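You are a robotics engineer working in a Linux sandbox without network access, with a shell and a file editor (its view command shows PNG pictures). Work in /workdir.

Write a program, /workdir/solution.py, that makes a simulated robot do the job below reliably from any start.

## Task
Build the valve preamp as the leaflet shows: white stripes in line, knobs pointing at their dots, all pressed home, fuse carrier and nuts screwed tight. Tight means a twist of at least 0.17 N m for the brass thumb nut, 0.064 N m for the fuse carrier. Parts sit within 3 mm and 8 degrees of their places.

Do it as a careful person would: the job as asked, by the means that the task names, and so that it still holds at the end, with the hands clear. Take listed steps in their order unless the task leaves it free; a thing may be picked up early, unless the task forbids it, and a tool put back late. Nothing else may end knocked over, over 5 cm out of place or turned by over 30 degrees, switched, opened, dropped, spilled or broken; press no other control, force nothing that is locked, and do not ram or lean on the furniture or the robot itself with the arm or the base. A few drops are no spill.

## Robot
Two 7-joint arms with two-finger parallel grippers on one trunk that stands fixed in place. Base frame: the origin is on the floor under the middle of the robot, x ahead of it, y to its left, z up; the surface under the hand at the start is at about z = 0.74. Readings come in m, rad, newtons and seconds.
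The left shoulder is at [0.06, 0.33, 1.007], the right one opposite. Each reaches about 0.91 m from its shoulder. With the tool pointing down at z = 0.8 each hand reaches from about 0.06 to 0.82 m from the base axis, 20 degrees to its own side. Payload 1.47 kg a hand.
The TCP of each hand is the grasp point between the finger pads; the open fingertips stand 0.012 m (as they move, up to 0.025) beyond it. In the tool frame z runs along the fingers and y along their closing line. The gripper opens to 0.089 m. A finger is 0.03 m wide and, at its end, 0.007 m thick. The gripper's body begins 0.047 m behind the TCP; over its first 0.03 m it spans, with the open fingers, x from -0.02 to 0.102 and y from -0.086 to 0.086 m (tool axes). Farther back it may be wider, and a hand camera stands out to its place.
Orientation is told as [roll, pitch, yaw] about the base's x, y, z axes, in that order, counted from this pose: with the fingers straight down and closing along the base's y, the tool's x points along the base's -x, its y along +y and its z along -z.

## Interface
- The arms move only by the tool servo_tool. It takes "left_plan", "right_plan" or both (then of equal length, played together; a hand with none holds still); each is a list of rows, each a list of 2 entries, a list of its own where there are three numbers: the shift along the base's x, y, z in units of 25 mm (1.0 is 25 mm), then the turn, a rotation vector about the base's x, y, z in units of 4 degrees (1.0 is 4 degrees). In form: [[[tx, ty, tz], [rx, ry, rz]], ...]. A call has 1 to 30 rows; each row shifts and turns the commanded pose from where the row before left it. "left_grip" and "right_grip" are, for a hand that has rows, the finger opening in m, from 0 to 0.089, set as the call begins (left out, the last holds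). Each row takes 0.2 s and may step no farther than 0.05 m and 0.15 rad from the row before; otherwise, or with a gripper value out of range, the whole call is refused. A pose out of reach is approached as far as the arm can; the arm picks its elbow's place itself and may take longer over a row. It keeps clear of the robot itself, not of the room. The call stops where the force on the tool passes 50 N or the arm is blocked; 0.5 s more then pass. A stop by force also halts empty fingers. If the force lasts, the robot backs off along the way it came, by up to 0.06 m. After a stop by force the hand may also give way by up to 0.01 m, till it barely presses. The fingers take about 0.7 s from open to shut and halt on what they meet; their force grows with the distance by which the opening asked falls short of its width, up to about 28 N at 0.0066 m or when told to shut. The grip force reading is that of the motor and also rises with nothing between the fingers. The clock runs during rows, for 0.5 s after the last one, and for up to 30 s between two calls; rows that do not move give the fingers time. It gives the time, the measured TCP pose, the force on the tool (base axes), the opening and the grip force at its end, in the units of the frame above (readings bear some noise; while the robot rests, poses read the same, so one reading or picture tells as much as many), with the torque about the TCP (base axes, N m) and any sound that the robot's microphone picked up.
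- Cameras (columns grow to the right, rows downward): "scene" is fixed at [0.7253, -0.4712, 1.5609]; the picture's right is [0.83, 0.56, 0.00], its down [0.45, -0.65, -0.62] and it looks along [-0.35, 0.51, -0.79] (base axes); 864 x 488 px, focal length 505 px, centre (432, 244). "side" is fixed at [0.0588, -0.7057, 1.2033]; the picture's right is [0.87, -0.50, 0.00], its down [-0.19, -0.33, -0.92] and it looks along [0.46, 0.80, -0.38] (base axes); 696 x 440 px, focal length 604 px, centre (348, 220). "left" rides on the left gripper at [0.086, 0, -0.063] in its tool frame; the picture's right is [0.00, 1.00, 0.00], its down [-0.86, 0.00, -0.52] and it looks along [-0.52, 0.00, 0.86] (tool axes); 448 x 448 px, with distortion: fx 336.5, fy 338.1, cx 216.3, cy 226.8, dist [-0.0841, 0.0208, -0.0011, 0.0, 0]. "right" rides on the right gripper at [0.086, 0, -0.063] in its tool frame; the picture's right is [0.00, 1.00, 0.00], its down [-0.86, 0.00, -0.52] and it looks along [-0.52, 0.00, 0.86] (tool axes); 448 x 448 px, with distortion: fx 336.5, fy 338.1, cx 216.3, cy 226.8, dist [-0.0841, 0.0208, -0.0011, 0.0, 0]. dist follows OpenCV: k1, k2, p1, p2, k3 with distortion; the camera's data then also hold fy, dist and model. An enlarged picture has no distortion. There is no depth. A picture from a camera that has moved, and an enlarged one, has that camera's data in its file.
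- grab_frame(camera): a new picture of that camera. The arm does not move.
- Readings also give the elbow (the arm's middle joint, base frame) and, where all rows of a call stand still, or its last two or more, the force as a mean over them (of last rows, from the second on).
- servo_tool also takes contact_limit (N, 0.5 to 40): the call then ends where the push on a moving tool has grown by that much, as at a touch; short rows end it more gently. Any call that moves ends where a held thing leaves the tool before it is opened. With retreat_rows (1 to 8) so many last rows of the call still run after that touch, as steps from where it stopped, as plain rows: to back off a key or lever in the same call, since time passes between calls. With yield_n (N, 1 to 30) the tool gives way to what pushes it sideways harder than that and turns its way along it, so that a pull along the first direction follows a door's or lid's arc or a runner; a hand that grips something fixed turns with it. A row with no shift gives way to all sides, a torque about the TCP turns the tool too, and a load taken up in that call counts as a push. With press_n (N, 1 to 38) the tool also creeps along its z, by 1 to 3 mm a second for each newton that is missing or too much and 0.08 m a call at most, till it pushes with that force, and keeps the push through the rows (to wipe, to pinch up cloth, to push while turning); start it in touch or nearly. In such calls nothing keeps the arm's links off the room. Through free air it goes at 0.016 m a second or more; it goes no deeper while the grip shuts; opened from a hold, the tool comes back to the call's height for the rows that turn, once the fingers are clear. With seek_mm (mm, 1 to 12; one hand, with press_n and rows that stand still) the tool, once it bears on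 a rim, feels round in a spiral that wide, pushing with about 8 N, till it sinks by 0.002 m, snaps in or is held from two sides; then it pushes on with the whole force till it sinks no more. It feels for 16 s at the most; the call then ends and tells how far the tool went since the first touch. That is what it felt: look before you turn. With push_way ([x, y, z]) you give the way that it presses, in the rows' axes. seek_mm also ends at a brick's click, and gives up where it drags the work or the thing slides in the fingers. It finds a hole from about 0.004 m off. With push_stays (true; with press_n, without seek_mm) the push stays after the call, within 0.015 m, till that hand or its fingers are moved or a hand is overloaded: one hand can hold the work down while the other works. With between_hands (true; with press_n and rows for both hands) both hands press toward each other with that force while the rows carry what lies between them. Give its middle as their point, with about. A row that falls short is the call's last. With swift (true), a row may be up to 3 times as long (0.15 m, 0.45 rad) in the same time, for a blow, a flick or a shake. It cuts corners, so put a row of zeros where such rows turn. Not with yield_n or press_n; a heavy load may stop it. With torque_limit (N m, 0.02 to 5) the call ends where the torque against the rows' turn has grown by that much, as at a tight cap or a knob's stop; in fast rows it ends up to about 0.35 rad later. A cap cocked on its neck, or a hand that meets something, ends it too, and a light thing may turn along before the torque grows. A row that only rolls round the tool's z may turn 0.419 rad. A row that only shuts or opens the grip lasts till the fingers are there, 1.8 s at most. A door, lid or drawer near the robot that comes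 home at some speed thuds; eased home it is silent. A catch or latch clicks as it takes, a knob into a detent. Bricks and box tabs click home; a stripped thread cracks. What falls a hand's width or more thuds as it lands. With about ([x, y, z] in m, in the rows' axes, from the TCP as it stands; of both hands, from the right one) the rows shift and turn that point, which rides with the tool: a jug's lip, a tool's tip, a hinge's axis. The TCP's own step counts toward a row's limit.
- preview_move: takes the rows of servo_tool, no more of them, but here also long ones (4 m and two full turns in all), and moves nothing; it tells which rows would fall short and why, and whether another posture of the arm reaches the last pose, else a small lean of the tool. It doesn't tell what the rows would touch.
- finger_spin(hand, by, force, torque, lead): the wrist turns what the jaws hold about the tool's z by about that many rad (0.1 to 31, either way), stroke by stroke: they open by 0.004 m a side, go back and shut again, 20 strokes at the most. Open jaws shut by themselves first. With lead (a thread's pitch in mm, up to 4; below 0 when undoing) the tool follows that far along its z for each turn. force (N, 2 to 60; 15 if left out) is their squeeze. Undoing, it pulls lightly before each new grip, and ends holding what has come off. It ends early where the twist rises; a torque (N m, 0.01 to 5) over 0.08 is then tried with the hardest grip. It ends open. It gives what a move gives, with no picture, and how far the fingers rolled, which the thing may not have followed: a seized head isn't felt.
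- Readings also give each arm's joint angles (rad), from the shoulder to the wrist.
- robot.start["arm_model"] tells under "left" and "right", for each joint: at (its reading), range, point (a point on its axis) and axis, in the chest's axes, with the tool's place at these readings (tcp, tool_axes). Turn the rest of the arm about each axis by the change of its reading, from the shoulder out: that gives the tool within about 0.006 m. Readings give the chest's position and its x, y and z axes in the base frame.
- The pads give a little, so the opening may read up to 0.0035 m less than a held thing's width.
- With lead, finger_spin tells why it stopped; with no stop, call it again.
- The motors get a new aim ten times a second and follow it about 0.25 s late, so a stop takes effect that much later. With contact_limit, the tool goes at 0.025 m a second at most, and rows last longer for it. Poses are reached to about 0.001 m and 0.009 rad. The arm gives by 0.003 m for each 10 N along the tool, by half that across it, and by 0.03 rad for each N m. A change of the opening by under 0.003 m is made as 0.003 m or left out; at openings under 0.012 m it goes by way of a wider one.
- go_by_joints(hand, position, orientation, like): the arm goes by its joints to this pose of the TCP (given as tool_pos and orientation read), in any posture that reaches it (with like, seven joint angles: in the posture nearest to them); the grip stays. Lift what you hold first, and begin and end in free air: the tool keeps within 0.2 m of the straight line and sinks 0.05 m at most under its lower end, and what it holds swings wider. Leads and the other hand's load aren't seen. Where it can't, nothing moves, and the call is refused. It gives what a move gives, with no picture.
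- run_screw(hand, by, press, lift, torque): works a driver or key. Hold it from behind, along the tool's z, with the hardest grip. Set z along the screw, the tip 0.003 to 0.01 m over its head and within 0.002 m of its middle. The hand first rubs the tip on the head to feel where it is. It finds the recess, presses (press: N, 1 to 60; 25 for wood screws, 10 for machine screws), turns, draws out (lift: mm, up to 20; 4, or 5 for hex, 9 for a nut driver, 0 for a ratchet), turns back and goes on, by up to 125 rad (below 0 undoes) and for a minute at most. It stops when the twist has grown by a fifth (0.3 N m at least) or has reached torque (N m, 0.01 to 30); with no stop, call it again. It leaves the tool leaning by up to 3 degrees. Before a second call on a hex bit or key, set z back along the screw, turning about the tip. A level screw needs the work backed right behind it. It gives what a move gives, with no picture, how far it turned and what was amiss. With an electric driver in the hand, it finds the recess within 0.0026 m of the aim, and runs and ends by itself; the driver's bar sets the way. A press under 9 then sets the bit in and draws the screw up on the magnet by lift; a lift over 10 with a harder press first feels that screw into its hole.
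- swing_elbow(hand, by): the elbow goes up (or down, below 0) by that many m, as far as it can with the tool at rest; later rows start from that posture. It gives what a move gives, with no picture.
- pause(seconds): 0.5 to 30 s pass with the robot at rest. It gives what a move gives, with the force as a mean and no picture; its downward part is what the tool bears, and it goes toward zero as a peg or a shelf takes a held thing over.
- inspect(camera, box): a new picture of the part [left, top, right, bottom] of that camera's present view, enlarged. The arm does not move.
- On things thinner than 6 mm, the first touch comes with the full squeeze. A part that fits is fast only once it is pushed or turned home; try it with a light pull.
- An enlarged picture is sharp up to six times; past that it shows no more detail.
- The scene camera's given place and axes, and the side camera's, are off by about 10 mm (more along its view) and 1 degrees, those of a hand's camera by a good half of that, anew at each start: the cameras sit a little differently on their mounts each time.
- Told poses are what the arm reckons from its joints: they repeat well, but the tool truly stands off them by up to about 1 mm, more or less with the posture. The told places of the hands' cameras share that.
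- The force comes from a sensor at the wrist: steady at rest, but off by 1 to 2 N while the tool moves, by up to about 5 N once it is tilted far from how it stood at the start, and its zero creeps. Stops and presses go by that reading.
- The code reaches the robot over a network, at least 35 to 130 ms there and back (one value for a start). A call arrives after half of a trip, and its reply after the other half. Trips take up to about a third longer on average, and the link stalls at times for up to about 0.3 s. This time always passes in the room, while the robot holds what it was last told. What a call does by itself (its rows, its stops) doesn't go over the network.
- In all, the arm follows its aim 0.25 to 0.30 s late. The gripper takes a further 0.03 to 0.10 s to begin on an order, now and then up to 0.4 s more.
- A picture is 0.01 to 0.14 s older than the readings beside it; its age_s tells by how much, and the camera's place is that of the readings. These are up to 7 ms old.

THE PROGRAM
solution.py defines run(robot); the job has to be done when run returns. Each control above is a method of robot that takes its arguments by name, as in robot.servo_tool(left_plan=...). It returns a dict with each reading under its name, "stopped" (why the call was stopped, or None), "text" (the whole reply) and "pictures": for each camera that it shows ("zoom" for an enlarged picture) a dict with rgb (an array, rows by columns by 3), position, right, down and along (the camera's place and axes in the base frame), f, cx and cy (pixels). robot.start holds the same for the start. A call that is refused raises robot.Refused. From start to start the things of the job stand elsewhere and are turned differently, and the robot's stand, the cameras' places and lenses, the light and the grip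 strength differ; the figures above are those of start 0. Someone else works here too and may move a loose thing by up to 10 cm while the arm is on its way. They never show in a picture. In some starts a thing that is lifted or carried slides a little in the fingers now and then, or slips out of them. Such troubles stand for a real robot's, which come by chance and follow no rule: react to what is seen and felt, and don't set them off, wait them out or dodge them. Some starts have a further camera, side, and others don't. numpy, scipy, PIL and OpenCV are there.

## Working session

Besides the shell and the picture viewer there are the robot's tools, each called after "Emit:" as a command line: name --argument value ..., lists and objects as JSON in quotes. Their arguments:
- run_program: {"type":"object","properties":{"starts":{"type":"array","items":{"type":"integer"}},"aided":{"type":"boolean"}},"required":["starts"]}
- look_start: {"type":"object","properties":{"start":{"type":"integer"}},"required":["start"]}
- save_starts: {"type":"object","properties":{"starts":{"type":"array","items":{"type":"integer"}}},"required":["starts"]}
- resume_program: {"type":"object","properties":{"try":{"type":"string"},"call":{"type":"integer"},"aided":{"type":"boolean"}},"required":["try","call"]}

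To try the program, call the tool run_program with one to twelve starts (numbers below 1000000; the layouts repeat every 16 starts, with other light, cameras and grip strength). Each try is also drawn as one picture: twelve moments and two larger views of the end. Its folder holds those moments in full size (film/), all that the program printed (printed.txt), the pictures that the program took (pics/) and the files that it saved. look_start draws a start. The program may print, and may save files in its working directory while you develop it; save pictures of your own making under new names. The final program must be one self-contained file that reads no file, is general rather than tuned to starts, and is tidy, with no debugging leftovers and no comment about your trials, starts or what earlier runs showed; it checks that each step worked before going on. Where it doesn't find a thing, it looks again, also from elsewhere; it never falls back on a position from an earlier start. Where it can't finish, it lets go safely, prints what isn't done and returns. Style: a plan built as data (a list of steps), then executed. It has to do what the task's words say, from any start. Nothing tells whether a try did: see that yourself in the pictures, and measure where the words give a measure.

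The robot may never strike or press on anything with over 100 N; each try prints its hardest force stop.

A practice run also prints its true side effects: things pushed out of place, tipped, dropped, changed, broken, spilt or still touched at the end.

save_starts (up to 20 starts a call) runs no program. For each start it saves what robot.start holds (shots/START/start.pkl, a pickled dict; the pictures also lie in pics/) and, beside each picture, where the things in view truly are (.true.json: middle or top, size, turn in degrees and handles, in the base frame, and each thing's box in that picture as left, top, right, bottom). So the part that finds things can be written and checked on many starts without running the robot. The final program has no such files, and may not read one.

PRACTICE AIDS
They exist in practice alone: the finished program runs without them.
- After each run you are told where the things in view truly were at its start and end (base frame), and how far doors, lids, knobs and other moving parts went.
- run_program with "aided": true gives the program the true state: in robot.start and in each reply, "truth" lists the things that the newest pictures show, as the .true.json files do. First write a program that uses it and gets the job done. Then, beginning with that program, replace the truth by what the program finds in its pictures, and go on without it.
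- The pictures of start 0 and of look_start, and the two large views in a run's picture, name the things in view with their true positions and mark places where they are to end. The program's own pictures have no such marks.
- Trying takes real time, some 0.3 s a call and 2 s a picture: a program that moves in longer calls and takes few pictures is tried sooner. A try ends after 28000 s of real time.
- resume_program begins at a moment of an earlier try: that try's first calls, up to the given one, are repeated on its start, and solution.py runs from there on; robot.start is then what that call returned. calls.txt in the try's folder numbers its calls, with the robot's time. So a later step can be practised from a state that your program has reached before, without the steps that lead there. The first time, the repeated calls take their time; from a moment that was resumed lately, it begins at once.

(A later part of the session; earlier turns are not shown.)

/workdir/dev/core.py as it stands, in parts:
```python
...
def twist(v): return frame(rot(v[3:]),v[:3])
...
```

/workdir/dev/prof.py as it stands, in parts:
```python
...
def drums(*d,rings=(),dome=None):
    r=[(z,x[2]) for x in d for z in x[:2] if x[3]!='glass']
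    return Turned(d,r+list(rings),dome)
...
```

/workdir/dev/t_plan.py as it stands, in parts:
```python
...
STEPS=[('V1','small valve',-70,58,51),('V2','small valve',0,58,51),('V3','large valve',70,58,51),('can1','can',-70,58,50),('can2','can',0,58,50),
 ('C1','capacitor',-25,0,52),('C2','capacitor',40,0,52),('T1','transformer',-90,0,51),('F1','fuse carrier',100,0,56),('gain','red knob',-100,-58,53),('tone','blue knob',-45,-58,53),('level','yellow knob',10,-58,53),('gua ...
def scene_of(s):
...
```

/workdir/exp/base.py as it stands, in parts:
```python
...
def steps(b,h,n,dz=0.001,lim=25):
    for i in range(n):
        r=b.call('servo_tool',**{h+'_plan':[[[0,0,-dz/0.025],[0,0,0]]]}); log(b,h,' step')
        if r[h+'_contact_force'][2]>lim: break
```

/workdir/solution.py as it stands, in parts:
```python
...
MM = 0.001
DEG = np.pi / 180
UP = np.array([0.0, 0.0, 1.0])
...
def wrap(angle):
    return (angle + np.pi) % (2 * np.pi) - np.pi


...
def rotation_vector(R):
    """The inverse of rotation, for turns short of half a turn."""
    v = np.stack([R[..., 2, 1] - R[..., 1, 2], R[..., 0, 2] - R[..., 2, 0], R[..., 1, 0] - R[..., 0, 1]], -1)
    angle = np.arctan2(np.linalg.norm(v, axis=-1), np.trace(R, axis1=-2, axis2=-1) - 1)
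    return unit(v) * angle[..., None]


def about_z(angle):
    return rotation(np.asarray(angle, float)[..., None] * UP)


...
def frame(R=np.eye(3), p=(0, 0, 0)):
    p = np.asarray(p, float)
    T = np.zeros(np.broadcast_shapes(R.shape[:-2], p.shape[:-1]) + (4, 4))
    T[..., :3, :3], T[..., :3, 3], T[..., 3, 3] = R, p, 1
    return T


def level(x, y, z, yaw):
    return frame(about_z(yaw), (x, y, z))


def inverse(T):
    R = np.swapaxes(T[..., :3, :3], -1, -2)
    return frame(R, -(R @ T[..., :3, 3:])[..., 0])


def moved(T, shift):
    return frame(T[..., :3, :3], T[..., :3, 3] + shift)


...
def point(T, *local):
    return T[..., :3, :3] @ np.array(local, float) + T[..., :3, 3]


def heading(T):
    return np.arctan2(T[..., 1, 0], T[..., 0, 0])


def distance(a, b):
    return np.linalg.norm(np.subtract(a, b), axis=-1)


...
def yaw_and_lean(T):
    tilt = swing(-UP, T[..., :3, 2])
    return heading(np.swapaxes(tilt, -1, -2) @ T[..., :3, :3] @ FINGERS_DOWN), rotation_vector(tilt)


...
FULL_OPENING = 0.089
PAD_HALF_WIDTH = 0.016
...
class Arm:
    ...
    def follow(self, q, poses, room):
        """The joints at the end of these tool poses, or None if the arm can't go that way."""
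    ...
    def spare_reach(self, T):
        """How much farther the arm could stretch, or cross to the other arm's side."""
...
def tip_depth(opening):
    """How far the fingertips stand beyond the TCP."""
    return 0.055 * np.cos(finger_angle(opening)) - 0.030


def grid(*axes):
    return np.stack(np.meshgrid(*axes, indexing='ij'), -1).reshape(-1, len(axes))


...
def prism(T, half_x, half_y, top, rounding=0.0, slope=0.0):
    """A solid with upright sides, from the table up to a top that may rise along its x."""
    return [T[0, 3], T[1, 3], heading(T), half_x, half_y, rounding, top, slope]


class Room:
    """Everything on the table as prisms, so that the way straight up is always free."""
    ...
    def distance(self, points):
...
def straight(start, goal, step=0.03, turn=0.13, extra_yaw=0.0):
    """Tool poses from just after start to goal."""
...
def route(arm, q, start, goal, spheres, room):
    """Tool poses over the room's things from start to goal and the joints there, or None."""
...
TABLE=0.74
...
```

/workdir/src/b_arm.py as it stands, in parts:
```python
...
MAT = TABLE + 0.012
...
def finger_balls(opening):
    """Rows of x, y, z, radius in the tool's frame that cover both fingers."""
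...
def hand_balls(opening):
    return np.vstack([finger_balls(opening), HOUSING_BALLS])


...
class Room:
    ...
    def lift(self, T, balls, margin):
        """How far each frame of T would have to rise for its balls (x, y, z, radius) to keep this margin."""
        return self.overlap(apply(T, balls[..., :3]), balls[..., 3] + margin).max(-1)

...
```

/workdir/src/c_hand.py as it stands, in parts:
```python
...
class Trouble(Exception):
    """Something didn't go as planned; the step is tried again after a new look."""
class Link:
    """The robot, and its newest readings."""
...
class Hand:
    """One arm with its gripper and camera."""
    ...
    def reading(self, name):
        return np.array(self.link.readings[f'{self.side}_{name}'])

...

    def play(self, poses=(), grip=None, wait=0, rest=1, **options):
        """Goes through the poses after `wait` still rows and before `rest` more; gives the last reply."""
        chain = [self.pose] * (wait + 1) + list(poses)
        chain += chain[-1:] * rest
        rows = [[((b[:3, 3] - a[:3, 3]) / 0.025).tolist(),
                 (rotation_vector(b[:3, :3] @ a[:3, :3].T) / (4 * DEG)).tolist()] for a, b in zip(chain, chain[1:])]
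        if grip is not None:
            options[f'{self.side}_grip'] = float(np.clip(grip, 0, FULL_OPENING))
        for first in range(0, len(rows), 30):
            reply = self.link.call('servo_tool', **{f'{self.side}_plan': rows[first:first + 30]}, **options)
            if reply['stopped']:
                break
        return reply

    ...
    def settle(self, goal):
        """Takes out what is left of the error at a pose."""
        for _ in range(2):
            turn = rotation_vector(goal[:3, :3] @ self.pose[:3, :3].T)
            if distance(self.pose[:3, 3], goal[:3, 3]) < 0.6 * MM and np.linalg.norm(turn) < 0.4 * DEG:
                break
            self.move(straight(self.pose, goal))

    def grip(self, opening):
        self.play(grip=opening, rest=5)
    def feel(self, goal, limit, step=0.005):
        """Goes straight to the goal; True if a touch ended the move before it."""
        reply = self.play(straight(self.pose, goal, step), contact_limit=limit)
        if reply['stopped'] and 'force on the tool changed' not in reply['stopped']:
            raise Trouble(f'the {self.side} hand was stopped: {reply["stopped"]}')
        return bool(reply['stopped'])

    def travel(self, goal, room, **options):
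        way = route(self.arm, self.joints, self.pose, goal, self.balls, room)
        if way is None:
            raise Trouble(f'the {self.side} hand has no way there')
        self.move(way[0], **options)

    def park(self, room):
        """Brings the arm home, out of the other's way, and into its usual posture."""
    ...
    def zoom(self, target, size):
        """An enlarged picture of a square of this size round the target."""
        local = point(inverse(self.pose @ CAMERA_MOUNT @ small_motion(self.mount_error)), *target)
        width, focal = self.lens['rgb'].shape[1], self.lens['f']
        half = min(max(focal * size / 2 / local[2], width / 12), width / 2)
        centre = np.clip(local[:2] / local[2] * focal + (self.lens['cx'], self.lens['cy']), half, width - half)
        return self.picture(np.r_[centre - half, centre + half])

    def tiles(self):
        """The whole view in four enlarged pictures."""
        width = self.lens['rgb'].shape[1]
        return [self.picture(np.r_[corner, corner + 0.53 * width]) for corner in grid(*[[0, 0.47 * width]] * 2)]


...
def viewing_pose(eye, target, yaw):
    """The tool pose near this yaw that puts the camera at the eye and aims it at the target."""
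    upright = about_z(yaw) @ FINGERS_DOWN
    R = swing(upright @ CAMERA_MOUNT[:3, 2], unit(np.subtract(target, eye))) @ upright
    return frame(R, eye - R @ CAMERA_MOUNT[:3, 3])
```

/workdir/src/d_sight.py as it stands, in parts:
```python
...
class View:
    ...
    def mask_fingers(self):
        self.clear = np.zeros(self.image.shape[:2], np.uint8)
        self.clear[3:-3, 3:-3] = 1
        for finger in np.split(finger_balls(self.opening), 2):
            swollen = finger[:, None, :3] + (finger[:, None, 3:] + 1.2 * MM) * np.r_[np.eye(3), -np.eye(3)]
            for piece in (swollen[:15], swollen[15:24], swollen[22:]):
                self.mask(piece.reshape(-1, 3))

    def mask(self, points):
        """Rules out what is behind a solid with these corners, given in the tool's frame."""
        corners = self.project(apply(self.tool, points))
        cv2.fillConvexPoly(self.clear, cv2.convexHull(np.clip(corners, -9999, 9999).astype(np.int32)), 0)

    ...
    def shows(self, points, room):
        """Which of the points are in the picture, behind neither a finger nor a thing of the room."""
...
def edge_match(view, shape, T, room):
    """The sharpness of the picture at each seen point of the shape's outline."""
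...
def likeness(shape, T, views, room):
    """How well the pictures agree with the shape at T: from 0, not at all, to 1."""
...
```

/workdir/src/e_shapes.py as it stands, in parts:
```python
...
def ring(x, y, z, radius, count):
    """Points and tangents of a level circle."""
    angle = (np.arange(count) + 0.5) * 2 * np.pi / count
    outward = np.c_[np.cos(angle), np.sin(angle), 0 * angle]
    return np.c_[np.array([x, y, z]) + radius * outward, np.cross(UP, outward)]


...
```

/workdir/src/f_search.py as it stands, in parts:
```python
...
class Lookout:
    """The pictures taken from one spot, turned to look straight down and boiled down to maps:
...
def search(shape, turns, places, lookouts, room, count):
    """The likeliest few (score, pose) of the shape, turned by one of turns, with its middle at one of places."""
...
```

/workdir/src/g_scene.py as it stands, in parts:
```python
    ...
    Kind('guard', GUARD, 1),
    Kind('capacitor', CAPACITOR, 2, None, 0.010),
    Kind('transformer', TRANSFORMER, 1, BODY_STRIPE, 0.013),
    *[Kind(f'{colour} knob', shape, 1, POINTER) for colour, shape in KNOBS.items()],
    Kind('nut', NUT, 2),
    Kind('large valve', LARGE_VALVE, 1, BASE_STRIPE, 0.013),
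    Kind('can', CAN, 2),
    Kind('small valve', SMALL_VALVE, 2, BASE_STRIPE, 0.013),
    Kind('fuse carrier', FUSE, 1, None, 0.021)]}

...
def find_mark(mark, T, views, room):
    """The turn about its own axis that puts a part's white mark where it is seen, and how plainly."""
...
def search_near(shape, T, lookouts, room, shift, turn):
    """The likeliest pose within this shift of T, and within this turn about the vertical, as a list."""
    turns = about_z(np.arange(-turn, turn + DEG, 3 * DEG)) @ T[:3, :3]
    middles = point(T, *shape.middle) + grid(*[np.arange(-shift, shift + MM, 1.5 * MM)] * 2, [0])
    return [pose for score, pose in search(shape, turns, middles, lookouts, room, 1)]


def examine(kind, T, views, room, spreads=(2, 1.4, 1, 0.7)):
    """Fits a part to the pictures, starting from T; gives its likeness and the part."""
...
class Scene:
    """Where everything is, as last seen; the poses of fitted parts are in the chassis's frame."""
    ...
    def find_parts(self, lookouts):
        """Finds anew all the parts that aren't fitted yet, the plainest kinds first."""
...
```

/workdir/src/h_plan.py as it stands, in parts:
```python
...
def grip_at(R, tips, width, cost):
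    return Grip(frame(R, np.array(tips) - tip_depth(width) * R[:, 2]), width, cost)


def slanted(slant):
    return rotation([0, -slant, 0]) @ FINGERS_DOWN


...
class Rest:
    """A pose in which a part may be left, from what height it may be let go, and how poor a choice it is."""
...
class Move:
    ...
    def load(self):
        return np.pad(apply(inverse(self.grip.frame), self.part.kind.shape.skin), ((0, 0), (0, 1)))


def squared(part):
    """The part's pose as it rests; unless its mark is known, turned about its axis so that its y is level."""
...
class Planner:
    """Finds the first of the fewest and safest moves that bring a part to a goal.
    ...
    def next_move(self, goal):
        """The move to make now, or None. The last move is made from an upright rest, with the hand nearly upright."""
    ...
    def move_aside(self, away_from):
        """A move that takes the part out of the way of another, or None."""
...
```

```bash
cd /workdir; cat > src/i_look.py <<'E'


# ---------------------------------------------------------------- looking

def flat_doubt(shift, turn, rise=0.1 * MM):
    """The doubt of a thing that stays level."""
    return [shift, shift, rise, 1e-4, 1e-4, turn]


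def match(shape, T, views, room):
    return np.concatenate([edge_match(view, shape, T, room) for view in views] + [np.full(10, 0.5)]).mean()


class Observer:
    """Keeps the scene up to date with the hands' cameras."""

    def __init__(self, hands):
        self.hands = hands
        self.scene = Scene()
        self.surveys = 0

    @property
    def room(self):
        """The room as far as it is known; till then, anything up to the leaflet's height may be anywhere."""
        return Room([prism(np.eye(4), 2, 2, MAT + 0.25)]) if self.scene.bench is None else self.scene.room()

    def visit(self, hand, poses):
        """Takes the hand to the first of the poses that it can reach; False if there is none."""
        room = self.room
        for pose in poses:
            if hand.arm.spare_reach(pose) > 0.015 and not room.lift(pose, hand.balls, 0.02):
                way = route(hand.arm, hand.joints, hand.pose, pose, hand.balls, room)
                if way:
                    hand.move(way[0], rest=2)
                    return True
        return False

    def view_from(self, hand, target, size, bearing, away=0.22):
        """A list with one picture of the target from about this bearing, or an empty list."""
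        def poses():
            for more, slant, turn in grid([0, 0.05], np.array([33, 43, 23, 53]) * DEG, np.array([0, 25, -25, 55, -55]) * DEG):
                eye = target + (away + more) * about_z(bearing) @ [np.sin(slant), 0, np.cos(slant)]
                yield viewing_pose(eye, target, bearing + np.pi + turn)

        return [hand.zoom(target, size)] if self.visit(hand, poses()) else []

    def find_chassis(self, lookouts):
        places = grid(np.arange(0.3, 0.8, 0.005), np.arange(-0.28, 0.28, 0.005), [MAT + CHASSIS.middle[2]])
        found = search(CHASSIS, about_z(np.arange(0, 360, 3) * DEG), places, lookouts, None, 1)
        return found[0][1] if found and found[0][0] > 0.07 else None

    def overview(self, hand, side):
        """Looks at the whole table, from one spot after another till the chassis shows."""
        for eye, target in (((0.33, 0.1), (0.53, 0.03)), ((0.4, 0.2), (0.6, 0.05)), ((0.3, 0.0), (0.45, -0.05))):
            if self.visit(hand, [viewing_pose(np.array([eye[0], side * eye[1], 1.2]), (target[0], side * target[1], MAT), 0)]):
                views = hand.tiles()
                chassis = self.find_chassis([Lookout(views)])
                if chassis is not None:
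                    return views, chassis
        raise Trouble('the chassis is not to be seen')

    def survey(self):
        """Looks over the table with both hands, each time from other spots, and finds everything anew."""
        scene, spots = self.scene, []
        shift = about_z(2.4 * self.surveys) @ [0.05 * min(self.surveys, 1), 0, 0]
        for hand, side in zip(self.hands, (1, -1)):
            views, chassis = self.overview(hand, side)
            spots.append(views)
            middle = chassis[:3, 3] if scene.bench is None else scene.bench[:3, 3]
            for eye, target, yaw in (((-0.17, 0.13), (-0.04, 0.16), 20), ((-0.17, 0.38), (-0.04, 0.33), 20),
                                     ((0.08, 0.38), (-0.01, 0.33), 170), ((0.08, 0.13), (-0.01, 0.16), 170)):
                eye, target = middle + shift + [eye[0], side * eye[1], 0.42], middle + [target[0], side * target[1], 0]
                if self.visit(hand, [viewing_pose(eye - [back, 0, back / 2], target, side * yaw * DEG) for back in (0, 0.05, 0.1)]):
                    spots.append(hand.tiles())
            hand.park(self.room)
        views = [view for spot in spots for view in spot]
        if scene.bench is None:
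            self.calibrate(chassis, spots)
        else:
            scene.chassis = fit(CHASSIS, chassis, views, flat_doubt(0.005, 0.03), [4, 3, 2, 1.5, 1, 0.7])
        self.surveys += 1
        scene.find_parts([Lookout(spot) for spot in spots])

    def calibrate(self, chassis, spots):
        """Finds how the cameras sit on the hands, and with that the chassis and the mat."""
        scene, views = self.scene, [view for spot in spots for view in spot]
        for hand in self.hands:
            own = [view for view in views if view.hand is hand]
            scene.chassis = fit(CHASSIS, chassis, own, flat_doubt(0.01, 0.03), [8, 6, 5, 4, 3, 2, 1.5, 1], calibrate=[hand])
        places = scene.chassis[:3, 3] + BENCH.middle + grid(*[np.arange(-0.14, 0.14, 0.004)] * 2, [0])
        bench = search(BENCH, about_z(np.arange(-115, -65) * DEG), places, [Lookout(spot) for spot in spots], None, 1)[0][1]
        scene.bench = fit(BENCH, bench, views, flat_doubt(0.004, 0.02), [3, 2, 1])
        for hand, side in zip(self.hands, (1, -1)):
            for bearing, size, away in ((210, 0.26, 0.29), (240, 0.14, 0.2), (330, 0.26, 0.29), (30, 0.14, 0.2), (120, 0.2, 0.26)):
                target = scene.chassis[:3, 3] + [0, side * 0.04, 0.06]
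                views += self.view_from(hand, target, size, side * bearing * DEG, away)
            hand.park(self.room)
            own = [view for view in views if view.hand is hand]
            scene.chassis = fit(CHASSIS, scene.chassis, own, flat_doubt(0.01, 0.03), [3, 2, 1.5, 1], calibrate=[hand])
            for view in own:
                view.mask_fingers()
            scene.chassis = fit(CHASSIS_DETAIL, scene.chassis, own, flat_doubt(0.01, 0.03), [1, 0.7, 0.5, 0.4], calibrate=[hand])
            if match(CHASSIS_DETAIL, scene.chassis, own, self.room) < 0.7:
                scene.bench = None
                raise Trouble(f'the {hand.side} camera could not be calibrated')
        scene.bench = fit(BENCH, scene.bench, views, flat_doubt(0.002, 0.01), [2, 1, 0.7])

    def nearest_hand(self, place):
        return min(self.hands, key=lambda hand: distance(hand.arm.shoulder, place))

    def orbit(self, hand, target, size, bearings):
        side = np.sign(hand.arm.shoulder[1])
        return [view for bearing in bearings for view in self.view_from(hand, target, size, side * bearing * DEG)]

    def study(self, part):
        """Looks at a loose part from all round, to know its pose well and, if it stands, where its mark is."""
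        kind, hand, room = part.kind, self.nearest_hand(part.middle), self.scene.room(without=part)
        size = 0.3 if kind.shape is GUARD else kind.shape.length + 0.06
        views = []
        for bearings in ((200, 320, 80), (20, 260, 140)):
            views += self.orbit(hand, part.middle, size, bearings)
            lookouts = [Lookout([view]) for view in views]
            near = search_near(kind.shape, part.pose, lookouts, room, 0.02, 0 if part.upright else 30 * DEG)
            score, seen = max((examine(kind, pose, views, room) for pose in [part.pose] + near), key=lambda entry: entry[0])
            part.marked = False
            if score > LIKELY and len(views) > 1:
                part.pose = seen.pose
                if kind.mark is None or not part.upright or self.read_mark(hand, part, views, room):
                    hand.park(self.room)
                    return
        raise Trouble(f'the {kind.name} is not where it was seen')

    def read_mark(self, hand, part, views, room):
        """Turns the part's pose to where its white mark is, after a further look that faces the mark."""
        mark = part.kind.mark
        angle, evidence = find_mark(mark, part.pose, views, room)
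        if evidence > 0.015:
            spot = point(part.pose @ frame(about_z(angle)), *mark[:, :3].mean(0))
            outward = spot - part.pose[:3, 3]
            views = views + self.view_from(hand, spot, 0.06, np.arctan2(outward[1], outward[0]), 0.19)
            angle, evidence = find_mark(mark, part.pose, views, room)
        part.marked = evidence > 0.025
        part.pose = part.pose @ frame(about_z(angle))
        return part.marked

    def check_before_pick(self, hand, part):
        """The part's pose as the hand that is about to take it sees it."""
        shape, room = part.kind.shape, self.scene.room(without=part)
        views = [hand.zoom(part.middle, 0.2 if shape is GUARD else shape.length + 0.05)]
        start = squared(part)
        pose = fit(shape, start, views, flat_doubt(MM, 0.01 * (not part.upright or shape is GUARD), 0.3 * MM), [1.5, 1, 0.7, 0.5], room)
        if likeness(shape, pose, views, room) < 0.36:
            raise Trouble(f'the {part.kind.name} has moved')
        return pose

    def held_pose(self, hand, shape, held):
        """How a part sits in the hand, which it may have slid in; held is its expected pose in the tool's frame."""
        tool = hand.pose
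        T = tool @ held
        views = [hand.zoom(point(T, 0, 0, shape.length / 2), 0.2 if shape is GUARD else shape.length + 0.04)]
        x, y, z = tool[:3, :3].T
        pivot = point(tool, 0, 0, tip_depth(hand.opening) - 0.01) - point(T, *shape.middle)
        motions = np.array([[*x, 0, 0, 0], [*z, 0, 0, 0], [*np.cross(pivot, y), *y],
                            [*y, 0, 0, 0], [0, 0, 0, *x], [0, 0, 0, *z]]).T * [1.5 * MM, 2 * MM, 0.04, 0.5 * MM, 0.002, 0.004]
        fits = [fit(shape, T, views, motions * wide, spreads) for wide, spreads in ((1, [1.2, 0.8, 0.5, 0.3]),
                                                                                   (3, [5, 4, 3, 2, 1.2, 0.8, 0.5, 0.3]))]
        scores = [match(shape, pose, views, None) + bonus for pose, bonus in zip(fits, (0.03, 0))]
        return inverse(tool) @ fits[int(np.argmax(scores))]

    def check_before_put(self, hand, shape, T, target, held_part):
        """The pose of the chassis or the mat as the hand sees it past what it holds."""
        view, room = hand.zoom(target, 0.17), self.scene.room(without=held_part)
        view.mask(hand.load[:, :3] * 1.05)
        centre = point(T, *shape.middle) - target
        motions = np.diag(flat_doubt(1.5 * MM, 0.004, 0.3 * MM))
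        motions[:3, 5] = 0.004 * np.cross(UP, centre)
        T = fit(shape, T, [view], motions, [2, 1.3, 0.8, 0.5], room)
        return T, match(shape, T, [view], room)
E
cat > src/j_job.py <<'E'


# ---------------------------------------------------------------- the job

@dataclass
class Step:
    """A part, the place of its foot on the chassis (mm), and how it goes home: pushed with a force (N),
    or screwed down a thread (mm) till it takes a twist (N m)."""
    name: str
    kind: str
    place: tuple
    push: float = 0.0
    thread: float = 0.0
    twist: float = 0.0

    @property
    def home(self):
        return frame(p=np.array(self.place) * MM)


PLAN = [
    Step('valve V1', 'small valve', (-70, 58, 51), push=25),
    Step('valve V2', 'small valve', (0, 58, 51), push=25),
    Step('valve V3', 'large valve', (70, 58, 51), push=25),
    Step('can over V1', 'can', (-70, 58, 50), push=25),
    Step('can over V2', 'can', (0, 58, 50), push=25),
    Step('capacitor C1', 'capacitor', (-25, 0, 52), push=25),
    Step('capacitor C2', 'capacitor', (40, 0, 52), push=25),
    Step('transformer T1', 'transformer', (-90, 0, 51), push=25),
    Step('fuse carrier F1', 'fuse carrier', (100, 0, 53), thread=3, twist=0.13),
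    Step('knob GAIN', 'red knob', (-100, -58, 53), push=25),
    Step('knob TONE', 'blue knob', (-45, -58, 53), push=25),
    Step('knob LEVEL', 'yellow knob', (10, -58, 53), push=25),
    Step('valve guard', 'guard', (0, 58, 146)),
    Step('left thumb nut', 'nut', (-122, 58, 154), thread=6, twist=0.23),
    Step('right thumb nut', 'nut', (122, 58, 154), thread=6, twist=0.23)]

MOST_MOVES = 10
DOWN = [0.0, 0.0, -1.0]


class Builder:
    """Carries out the steps."""

    def __init__(self, robot):
        link = Link(robot)
        self.hands = [Hand(link, side) for side in ('left', 'right')]
        self.observer = Observer(self.hands)
        self.scene = self.observer.scene
        self.carrying = None
        self.up_to_date = False

    def carry_out(self, step):
        """Makes moves till the step's part is home; False if it can't be brought there."""
        fitted = None
        for _ in range(MOST_MOVES):
            try:
                if not self.up_to_date:
                    self.clear_hands()
                    self.observer.survey()
                    self.up_to_date = True
                fitted = fitted or self.advance(step)
                if fitted:
                    if step.twist:
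                        self.screw(step, fitted)
                    return True
            except Trouble as trouble:
                print(f'{step.name}: {trouble}')
                self.up_to_date = False
        return False

    def clear_hands(self):
        """Sets down what is held, and parks the arms with open hands."""
        if self.carrying:
            move, self.carrying = self.carrying, None
            if move.hand.opening > 0.004:
                self.put_back(move)
            move.hand.load = move.hand.load[:0]
            self.withdraw(move.hand, move.grip.opening)
        for hand in self.hands:
            hand.park(self.observer.room)
            if hand.opening < FULL_OPENING - 0.003:
                hand.grip(FULL_OPENING)

    def put_back(self, move):
        hand = move.hand
        if not hand.feel(moved(hand.pose, HOVER * UP), 8):
            way = route(hand.arm, hand.joints, hand.pose, moved(move.pick, HOVER * UP), hand.balls, self.scene.room(move.part))
            if way:
                hand.play(way[0])
            hand.feel(moved(hand.pose, (TABLE - hand.pose[2, 3]) * UP), 3)

    def withdraw(self, hand, opening):
        hand.grip(max(opening, hand.opening))
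        hand.move(straight(hand.pose, moved(hand.pose, HOVER * UP), 0.01))

    def advance(self, step):
        """Makes one move toward the step's goal; gives the part once it is in its place."""
        kind, scene = KINDS[step.kind], self.scene
        goal = Rest(moved(scene.chassis @ step.home, step.thread * MM * UP))
        parts = sorted((part for part in scene.loose if part.kind is kind),
                       key=lambda part: (not part.upright, distance(part.middle, goal.pose[:3, 3])))
        if not parts:
            raise Trouble(f'no {kind.name} is to be seen')
        move = self.plan_move(parts, goal)
        self.pick(move)
        if move.rest is goal:
            self.fit_in(move, step)
        else:
            self.set_down(move)
        self.carrying = None
        move.hand.load = move.hand.load[:0]
        move.part.pose = move.rest.pose
        if move.rest is goal:
            move.part.pose = step.home
            scene.loose.remove(move.part)
            scene.fitted.append(move.part)
        self.withdraw(move.hand, move.grip.opening)
        self.clear_hands()
        return move.part if move.rest is goal else None

    def plan_move(self, parts, goal):
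        """A move for one of these parts, or else one that takes a neighbour out of its way."""
        scene = self.scene
        for part in parts:
            self.observer.study(part)
            move = Planner(self.hands, scene, part).next_move(goal)
            if move:
                return move
        for part in parts:
            for other in sorted(scene.loose, key=lambda other: distance(other.middle, part.middle))[1:]:
                if distance(other.middle, part.middle) < 0.11 and other.kind.shape is not GUARD:
                    self.observer.study(other)
                    move = Planner(self.hands, scene, other).move_aside(part)
                    if move:
                        return move
        raise Trouble(f'there is no way to take the {parts[0].kind.name}')

    def pick(self, move):
        hand, part, room = move.hand, move.part, self.scene.room(without=move.part)
        opening = next((wide for wide in np.minimum(move.grip.opening + np.array([0.012, 0.006]), FULL_OPENING)
                        if not room.lift(move.pick, finger_balls(wide), 3 * MM)), move.grip.opening)
        hand.grip(opening)
        hand.travel(moved(move.pick, HOVER * UP), self.scene.room(), rest=2)
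        move.pick = self.observer.check_before_pick(hand, part) @ inverse(squared(part)) @ move.pick
        hand.settle(moved(move.pick, HOVER * UP))
        if hand.feel(move.pick, 4) and hand.pose[2, 3] > move.pick[2, 3] + 1.5 * MM:
            hand.move(straight(hand.pose, moved(move.pick, HOVER * UP)))
            raise Trouble(f'the fingers met something on their way to the {part.kind.name}')
        hand.settle(move.pick)
        hand.grip(0)
        if not -4 * MM < hand.opening - move.grip.width < 3 * MM:
            self.withdraw(hand, opening)
            raise Trouble(f'the {part.kind.name} was not gripped as planned')
        self.carrying, hand.load = move, move.load
        hand.move(straight(hand.pose, moved(hand.pose, HOVER * UP), 0.01))

    def carry(self, move, shape, base, rise):
        """Brings the part over its rest on the chassis or the mat (shape, at base) and lines it up by sight.
        Gives the tool's pose for the part at the rest, and the base's pose as seen."""
        hand, part = move.hand, move.part
        hand.travel(moved(move.put, rise * UP), self.scene.room(without=part), rest=2)
        if hand.opening < move.grip.width - 4 * MM:
            raise Trouble(f'the {part.kind.name} slipped out of the fingers')
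        planned = inverse(move.grip.frame)
        held = self.observer.held_pose(hand, part.kind.shape, planned)
        seen, score = self.observer.check_before_put(hand, shape, base, move.rest.pose[:3, 3], part)
        if shape is CHASSIS_DETAIL and score < 0.6:
            raise Trouble('the chassis has moved')
        target = moved(move.put @ planned, (move.rest.pose[2, 3] - (move.put @ planned)[2, 3]) * UP)
        return seen @ inverse(base) @ target @ inverse(held), seen

    def set_down(self, move):
        """Leaves the part on the mat or in a hole of a rack."""
        hand, kind, rest = move.hand, move.part.kind, move.rest
        depth = kind.spigot * rest.in_hole
        put, _ = self.carry(move, BENCH, self.scene.bench, depth + 0.02)
        drop = self.scene.room(without=move.part).lift(put, move.grip.balls, LEAST_GAP)
        for offset in np.vstack([np.zeros(3), ring(0, 0, 0, 1.7 * MM, 6)[:, :3], ring(0, 0, 0, 3.2 * MM, 9)[:, :3]]):
            aim = moved(put, offset)
            hand.settle(moved(aim, max(depth + 0.005, drop) * UP))
            hand.feel(moved(aim, (drop if drop else -3 * MM) * UP), 2.5, 0.002)
            short = hand.pose[2, 3] - put[2, 3]
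            if short < max(drop + MM, depth - 4 * MM, 4 * MM):
                return
            if not rest.in_hole:
                break
            hand.move(straight(hand.pose, moved(aim, (depth + 0.005) * UP)))
        raise Trouble(f'the {kind.name} would not go down')

    def fit_in(self, move, step):
        """Lowers the part into its place, feeling for the way in, and pushes it home."""
        hand = move.hand
        lead = 0.083 if step.kind == 'can' else 0.02
        put, self.scene.chassis = self.carry(move, CHASSIS_DETAIL, self.scene.chassis, lead + 0.015)
        hand.settle(moved(put, (lead + 0.003) * UP))
        hand.feel(moved(put, -2 * MM * UP), 3, 0.003)
        if step.push:
            reply = hand.play(rest=3, press_n=step.push, seek_mm=4, push_way=DOWN)
            if 'snap' not in reply['text']:
                raise Trouble(f'the {step.kind} did not snap in')
        elif hand.pose[2, 3] > put[2, 3] + 2 * MM:
            hand.play(rest=3, press_n=8, seek_mm=3, push_way=DOWN)
        if hand.pose[2, 3] > put[2, 3] + 2 * MM:
            raise Trouble(f'the {step.kind} did not go all the way in')

    def plan_strokes(self, part):
        """The hand and the tool's poses for the longest clockwise stroke that there is room for."""
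        shape, room = part.kind.shape, self.scene.room(without=part)
        seat = self.scene.chassis @ part.pose
        low = shape.drums[shape.main, 0]
        strokes = []
        for slant in np.array([0, -15, 15, -30, 30]) * DEG:
            grip = grip_at(slanted(slant), [0.02 * np.sin(slant), 0, low + 2.5 * MM + PAD_HALF_WIDTH * abs(np.sin(slant))],
                           2 * shape.radius, 0)
            poses = seat @ frame(about_z(-np.arange(0, 720, 5) * DEG)) @ grip.frame
            clear = room.lift(poses, grip.balls, LEAST_GAP) + room.lift(moved(poses, 0.01 * UP), grip.balls, 4 * MM) == 0
            for hand in self.hands:
                free = clear & (hand.arm.spare_reach(poses) > LEAST_SPARE_REACH)
                for first in range(0, 72, 3):
                    count = int(np.cumprod(free[first:first + 49]).sum())
                    for count in range(count, 6, -8):
                        strokes.append((20 / count + 6 * abs(slant) + distance(hand.arm.shoulder, seat[:3, 3]),
                                        hand, grip, poses[first:first + count]))
        for _, hand, grip, poses in sorted(strokes, key=lambda stroke: stroke[0]):
            way = route(hand.arm, hand.joints, hand.pose, poses[0], hand_balls(grip.opening), self.scene.room())
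            if way and hand.arm.follow(way[1], poses, room) is not None:
                return hand, grip, poses
        raise Trouble(f'there is no room to turn the {part.kind.name}')

    def screw(self, step, part):
        """Turns the part stroke by stroke, keeping centred on it by feel, till it takes the step's twist."""
        hand, grip, stroke = self.plan_strokes(part)
        hand.grip(grip.opening + 0.002)
        hand.travel(moved(stroke[0], HOVER * UP), self.scene.room())
        if hand.feel(stroke[0], 4):
            raise Trouble(f'the fingers met something on their way to the {step.kind}')
        axis = (self.scene.chassis @ part.pose)[:3, 3]
        turned, at = 0.0, 0
        while turned < (step.thread + 3) * 2 * np.pi:
            if at:
                hand.move(stroke[at::-1][np.r_[0:at:2, at]], grip=grip.opening, wait=2)
            hand.settle(stroke[0])
            idle = hand.load_now()
            hand.grip(0)
            if abs(hand.opening - grip.width) > 3 * MM:
                raise Trouble(f'the {step.kind} is not in its place')
            across = stroke[0][:3, 1]
            shift = across * np.clip((hand.load_now() - idle)[:3] @ across / 6700, -2 * MM, 2 * MM)
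            stroke, axis = moved(stroke, shift), axis + shift
            reply = hand.play(stroke, torque_limit=0.4 * step.twist)
            at = int(np.abs(stroke - hand.pose)[:, :3, :3].sum((1, 2)).argmin())
            while reply['stopped'] and at < len(stroke) - 1:
                at += 1
                hand.play(stroke[at:at + 1], rest=2)
                force, torque = np.split(hand.load_now() - idle, 2)
                if torque[2] + np.cross(hand.pose[:3, 3] - axis, force)[2] > step.twist:
                    self.withdraw(hand, grip.opening)
                    self.clear_hands()
                    return
            turned += at * 5 * DEG
        raise Trouble(f'the {step.kind} does not come tight')


def run(robot):
    builder = Builder(robot)
    for number, step in enumerate(PLAN):
        if not builder.carry_out(step):
            try:
                builder.clear_hands()
            except Trouble as trouble:
                print(trouble)
            print('Not done:', ', '.join(step.name for step in PLAN[number:]))
            return
    print('The preamp is built.')
E
python - <<'E'
s=open('/workdir/src/c_hand.py').read()
s=s.replace('''    def play(self''','''    def load_now(self):
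        """The force and the torque on the tool."""
        return np.r_[self.reading('contact_force'), self.reading('wrist_torque')]

    def play(self''')
s=s.replace('''            self.move(straight(self.pose, goal))

    def grip''','''            self.move(straight(self.pose, goal, 0.012))

    def grip''')
open('/workdir/src/c_hand.py','w').write(s)
E
cat > dev/wrap.py <<'E'


# ================= DEV LOGGING (not part of the final program)
import pickle, time, traceback
np.set_printoptions(precision=1, suppress=True, linewidth=200)
LOG = open('log.txt', 'w')
STATE = {'n': 0, 't': 0, 'truth': {}, 'pics': 0}
def log(*a):
    print('[%d %.0fs]' % (STATE['n'], STATE['t']), *a, file=LOG, flush=True)
def _ps(T):
    y, l = yaw_and_lean(T); return '(%.1f %.1f %.1f y%.1f l%.1f,%.1f)' % (*T[:3, 3] * 1e3, y / DEG, *l[:2] / DEG)
def _pp(T):
    return '(%.1f %.1f %.1f h%.1f ax %.2f %.2f %.2f)' % (*T[:3, 3] * 1e3, heading(T) / DEG, *T[:3, 2])
_call = Link.call
def call(self, control, **a):
    STATE['n'] += 1
    r = _call(self, control, **a)
    STATE['t'] = r.get('time_s', STATE['t'])
    if control == 'inspect': STATE['pics'] += 1
    if 'left_tool_pos' in r and control != 'inspect':
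        side = a.get('hand') or ('left' if 'left_plan' in a else 'right'); h = STATE['hands'][side]
        o = {k: (round(v, 4) if isinstance(v, float) else v) for k, v in a.items() if 'plan' not in k and k not in ('position', 'orientation', 'like', 'push_way')}
        extra = [l for l in r['text'].split('\n') if 'heard' in l or 'first touch' in l]
        log('   ', control[:5], side[0], len(a.get(side + '_plan', [])), o or '', _ps(h.pose), 'F', h.reading('contact_force'), 'Mz %.3f' % h.reading('wrist_torque')[2], 'w %.1f' % (h.opening * 1e3),
            (r['stopped'] or '').split('hand): ')[-1][:50], *[e[:110] for e in extra])
    return r
Link.call = call
def spy(owner, name, show):
    f = getattr(owner, name) if owner else globals()[name]
    def g(*a, **k):
        t = time.process_time(); r = f(*a, **k)
        try:
            s = show(r, *a)
            if s: log(name, s, '%.1fs' % (time.process_time() - t))
        except Exception: log(traceback.format_exc())
        return r
    setattr(owner, name, g) if owner else globals().__setitem__(name, g)
def _move(m):
    return m and '%s %s w%.1f c%.1f pick %s put %s hole=%s' % (m.hand.side, m.part.kind.name, m.grip.width * 1e3, m.grip.cost, _ps(m.pick), _ps(m.put), m.rest.in_hole)
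def _diff(a, b):
    return 'd %s r %s' % ((b[:3, 3] - a[:3, 3]) * 1e3, rotation_vector(b[:3, :3] @ a[:3, :3].T) / DEG)
LAST = {}
spy(None, 'likeness', lambda r, *a: LAST.__setitem__('like', r))
spy(None, 'match', lambda r, *a: LAST.__setitem__('match', LAST.get('match', [])[-1:] + [round(float(r), 2)]))
spy(None, 'find_mark', lambda r, *a: LAST.__setitem__('mark', '%.0f %.3f' % (r[0] / DEG, r[1])))
spy(None, 'examine', lambda r, *a: LAST.__setitem__('exam', LAST.get('exam', [])[-1:] + [round(float(r[0]), 2)]))
spy(Observer, 'survey', lambda r, o: 'chassis %s bench %s\n' % (_pp(o.scene.chassis), _pp(o.scene.bench)) + ' '.join('%s %s' % (p.kind.name, p.middle * 1e3) for p in o.scene.loose))
spy(Observer, 'calibrate', lambda r, o, *a: '%s %s' % ([h.mount_error * 1e3 for h in o.hands], LAST['match']))
spy(Observer, 'study', lambda r, o, p: '%s %s mid %s %s mark %s' % (p.kind.name, _pp(p.pose), p.middle * 1e3, LAST['exam'], LAST.get('mark') if p.marked else None))
spy(Observer, 'check_before_pick', lambda r, o, h, p: '%s like %.2f' % (_diff(squared(p), r), LAST['like']))
spy(Observer, 'held_pose', lambda r, o, h, s, held: '%s %s' % (_diff(held, r), LAST['match']))
spy(Observer, 'check_before_put', lambda r, o, h, s, T, target, p: 'd %s yaw %.2f match %.2f' % ((point(r[0] @ inverse(T), *target) - target) * 1e3, wrap(heading(r[0]) - heading(T)) / DEG, r[1]))
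spy(Builder, 'plan_move', lambda r, *a: _move(r))
spy(Builder, 'carry', lambda r, *a: 'put ' + _ps(r[0]))
spy(Builder, 'plan_strokes', lambda r, *a: '%s %s %d' % (r[0].side, _ps(r[2][0]), len(r[2])))
_print = print
def print(*a, **k):
    _print(*a, **k)
    if 'file' not in k: log('!!!', *a)
def _dump(b):
    sc = b.scene
    return dict(bench=sc.bench, chassis=sc.chassis, loose=[(p.kind.name, p.pose) for p in sc.loose], fitted=[(p.kind.name, p.pose) for p in sc.fitted],
                mount=[h.mount_error for h in b.hands], surveys=b.observer.surveys)
_carry_out = Builder.carry_out
def carry_out(self, step):
    STATE['hands'] = {h.side: h for h in self.hands}
    log('=== STEP', step.name)
    STATE.setdefault('saves', {})[step.name] = (STATE['n'], _dump(self)); pickle.dump(STATE['saves'], open('saves.pkl', 'wb'))
    try: return _carry_out(self, step)
    except Exception: log(traceback.format_exc()); raise
Builder.carry_out = carry_out
E
cat > build.sh <<'E'
#!/bin/bash
# build.sh [dev [extra file]]: concatenates src into solution.py
cd /workdir; cat src/*.py > solution.py
if [ "$1" = dev ]; then cat dev/wrap.py $2 >> solution.py; fi
python -c "import ast;ast.parse(open('/workdir/solution.py').read())"
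E
chmod +x build.sh; cat > exp/lim.py <<'E'
MOST_MOVES = 4
E
./build.sh dev exp/lim.py; python -c "import solution" ; rm -f log.txt; python -m pyflakes solution.py 2>/dev/null | head
```

```text
(no output)
```

Emit:
run_program --starts '[6]' --aided true

```text
start 6: the program ran to its end; ended at 1060 s after 441 calls; force stops 0; side effects: none; picture: runs/021_start6/film.png
truly, at the start (base frame, m): preamp chassis middle [0.441, 0.048, 0.834], turned 86.0 degrees; black valve guard middle [0.508, -0.285, 0.766], turned 4.0 degrees; small valve middle [0.432, 0.291, 0.791], turned -86.0 degrees; small valve middle [0.571, 0.3, 0.791], turned -86.0 degrees; large valve middle [0.501, 0.296, 0.799], turned -86.0 degrees; red input transformer middle [0.338, 0.242, 0.769], turned -92.0 degrees; blue capacitor middle [0.459, -0.148, 0.793], turned -86.0 degrees; screening can middle [0.302, 0.415, 0.771], turned 129.0 degrees; brass thumb nut middle [0.381, 0.373, 0.76], turned 8.0 degrees; blue capacitor middle [0.529, -0.143, 0.793], turned -86.0 degrees; screening can middle [0.482, 0.45, 0.771], turned 58.0 degrees; brass thumb nut middle [0.423, 0.393, 0.76], turned 75.0 degrees; fuse carrier middle [0.389, -0.152, 0.774], turned -86.0 degrees; red pointer knob middle [0.505, -0.214, 0.761], turned -4.0 degrees; blue pointer knob middle [0.582, -0.217, 0.761], turned -41.0 degrees; yellow pointer knob middle [0.427, -0.216, 0.761], turned -69.0 degrees
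truly, at the end (base frame, m): preamp chassis middle [0.441, 0.048, 0.834], turned 86.0 degrees; black valve guard middle [0.508, -0.285, 0.766], turned 4.0 degrees; small valve middle [0.378, -0.017, 0.84], turned 86.0 degrees; small valve middle [0.384, 0.052, 0.84], turned 86.0 degrees; large valve middle [0.387, 0.122, 0.848], turned 88.0 degrees; red input transformer middle [0.338, 0.239, 0.769], turned -96.0 degrees; blue capacitor middle [0.459, -0.148, 0.793], turned -86.0 degrees; screening can middle [0.378, -0.017, 0.844], turned -157.0 degrees; brass thumb nut middle [0.381, 0.373, 0.76], turned 8.0 degrees; blue capacitor middle [0.529, -0.143, 0.793], turned -86.0 degrees; screening can middle [0.493, 0.414, 0.793], turned -94.0 degrees; brass thumb nut middle [0.423, 0.393, 0.76], turned 75.0 degrees; fuse carrier middle [0.389, -0.152, 0.774], turned -86.0 degrees; red pointer knob middle [0.505, -0.214, 0.761], turned -4.0 degrees; blue pointer knob middle [0.582, -0.217, 0.761], turned -41.0 degrees; yellow pointer knob middle [0.428, -0.216, 0.761], turned -69.0 degrees
can over V2: the can did not snap in
Not done: can over V2, capacitor C1, capacitor C2, transformer T1, fuse carrier F1, knob GAIN, knob TONE, knob LEVEL, valve guard, left thumb nut, right thumb nut
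```

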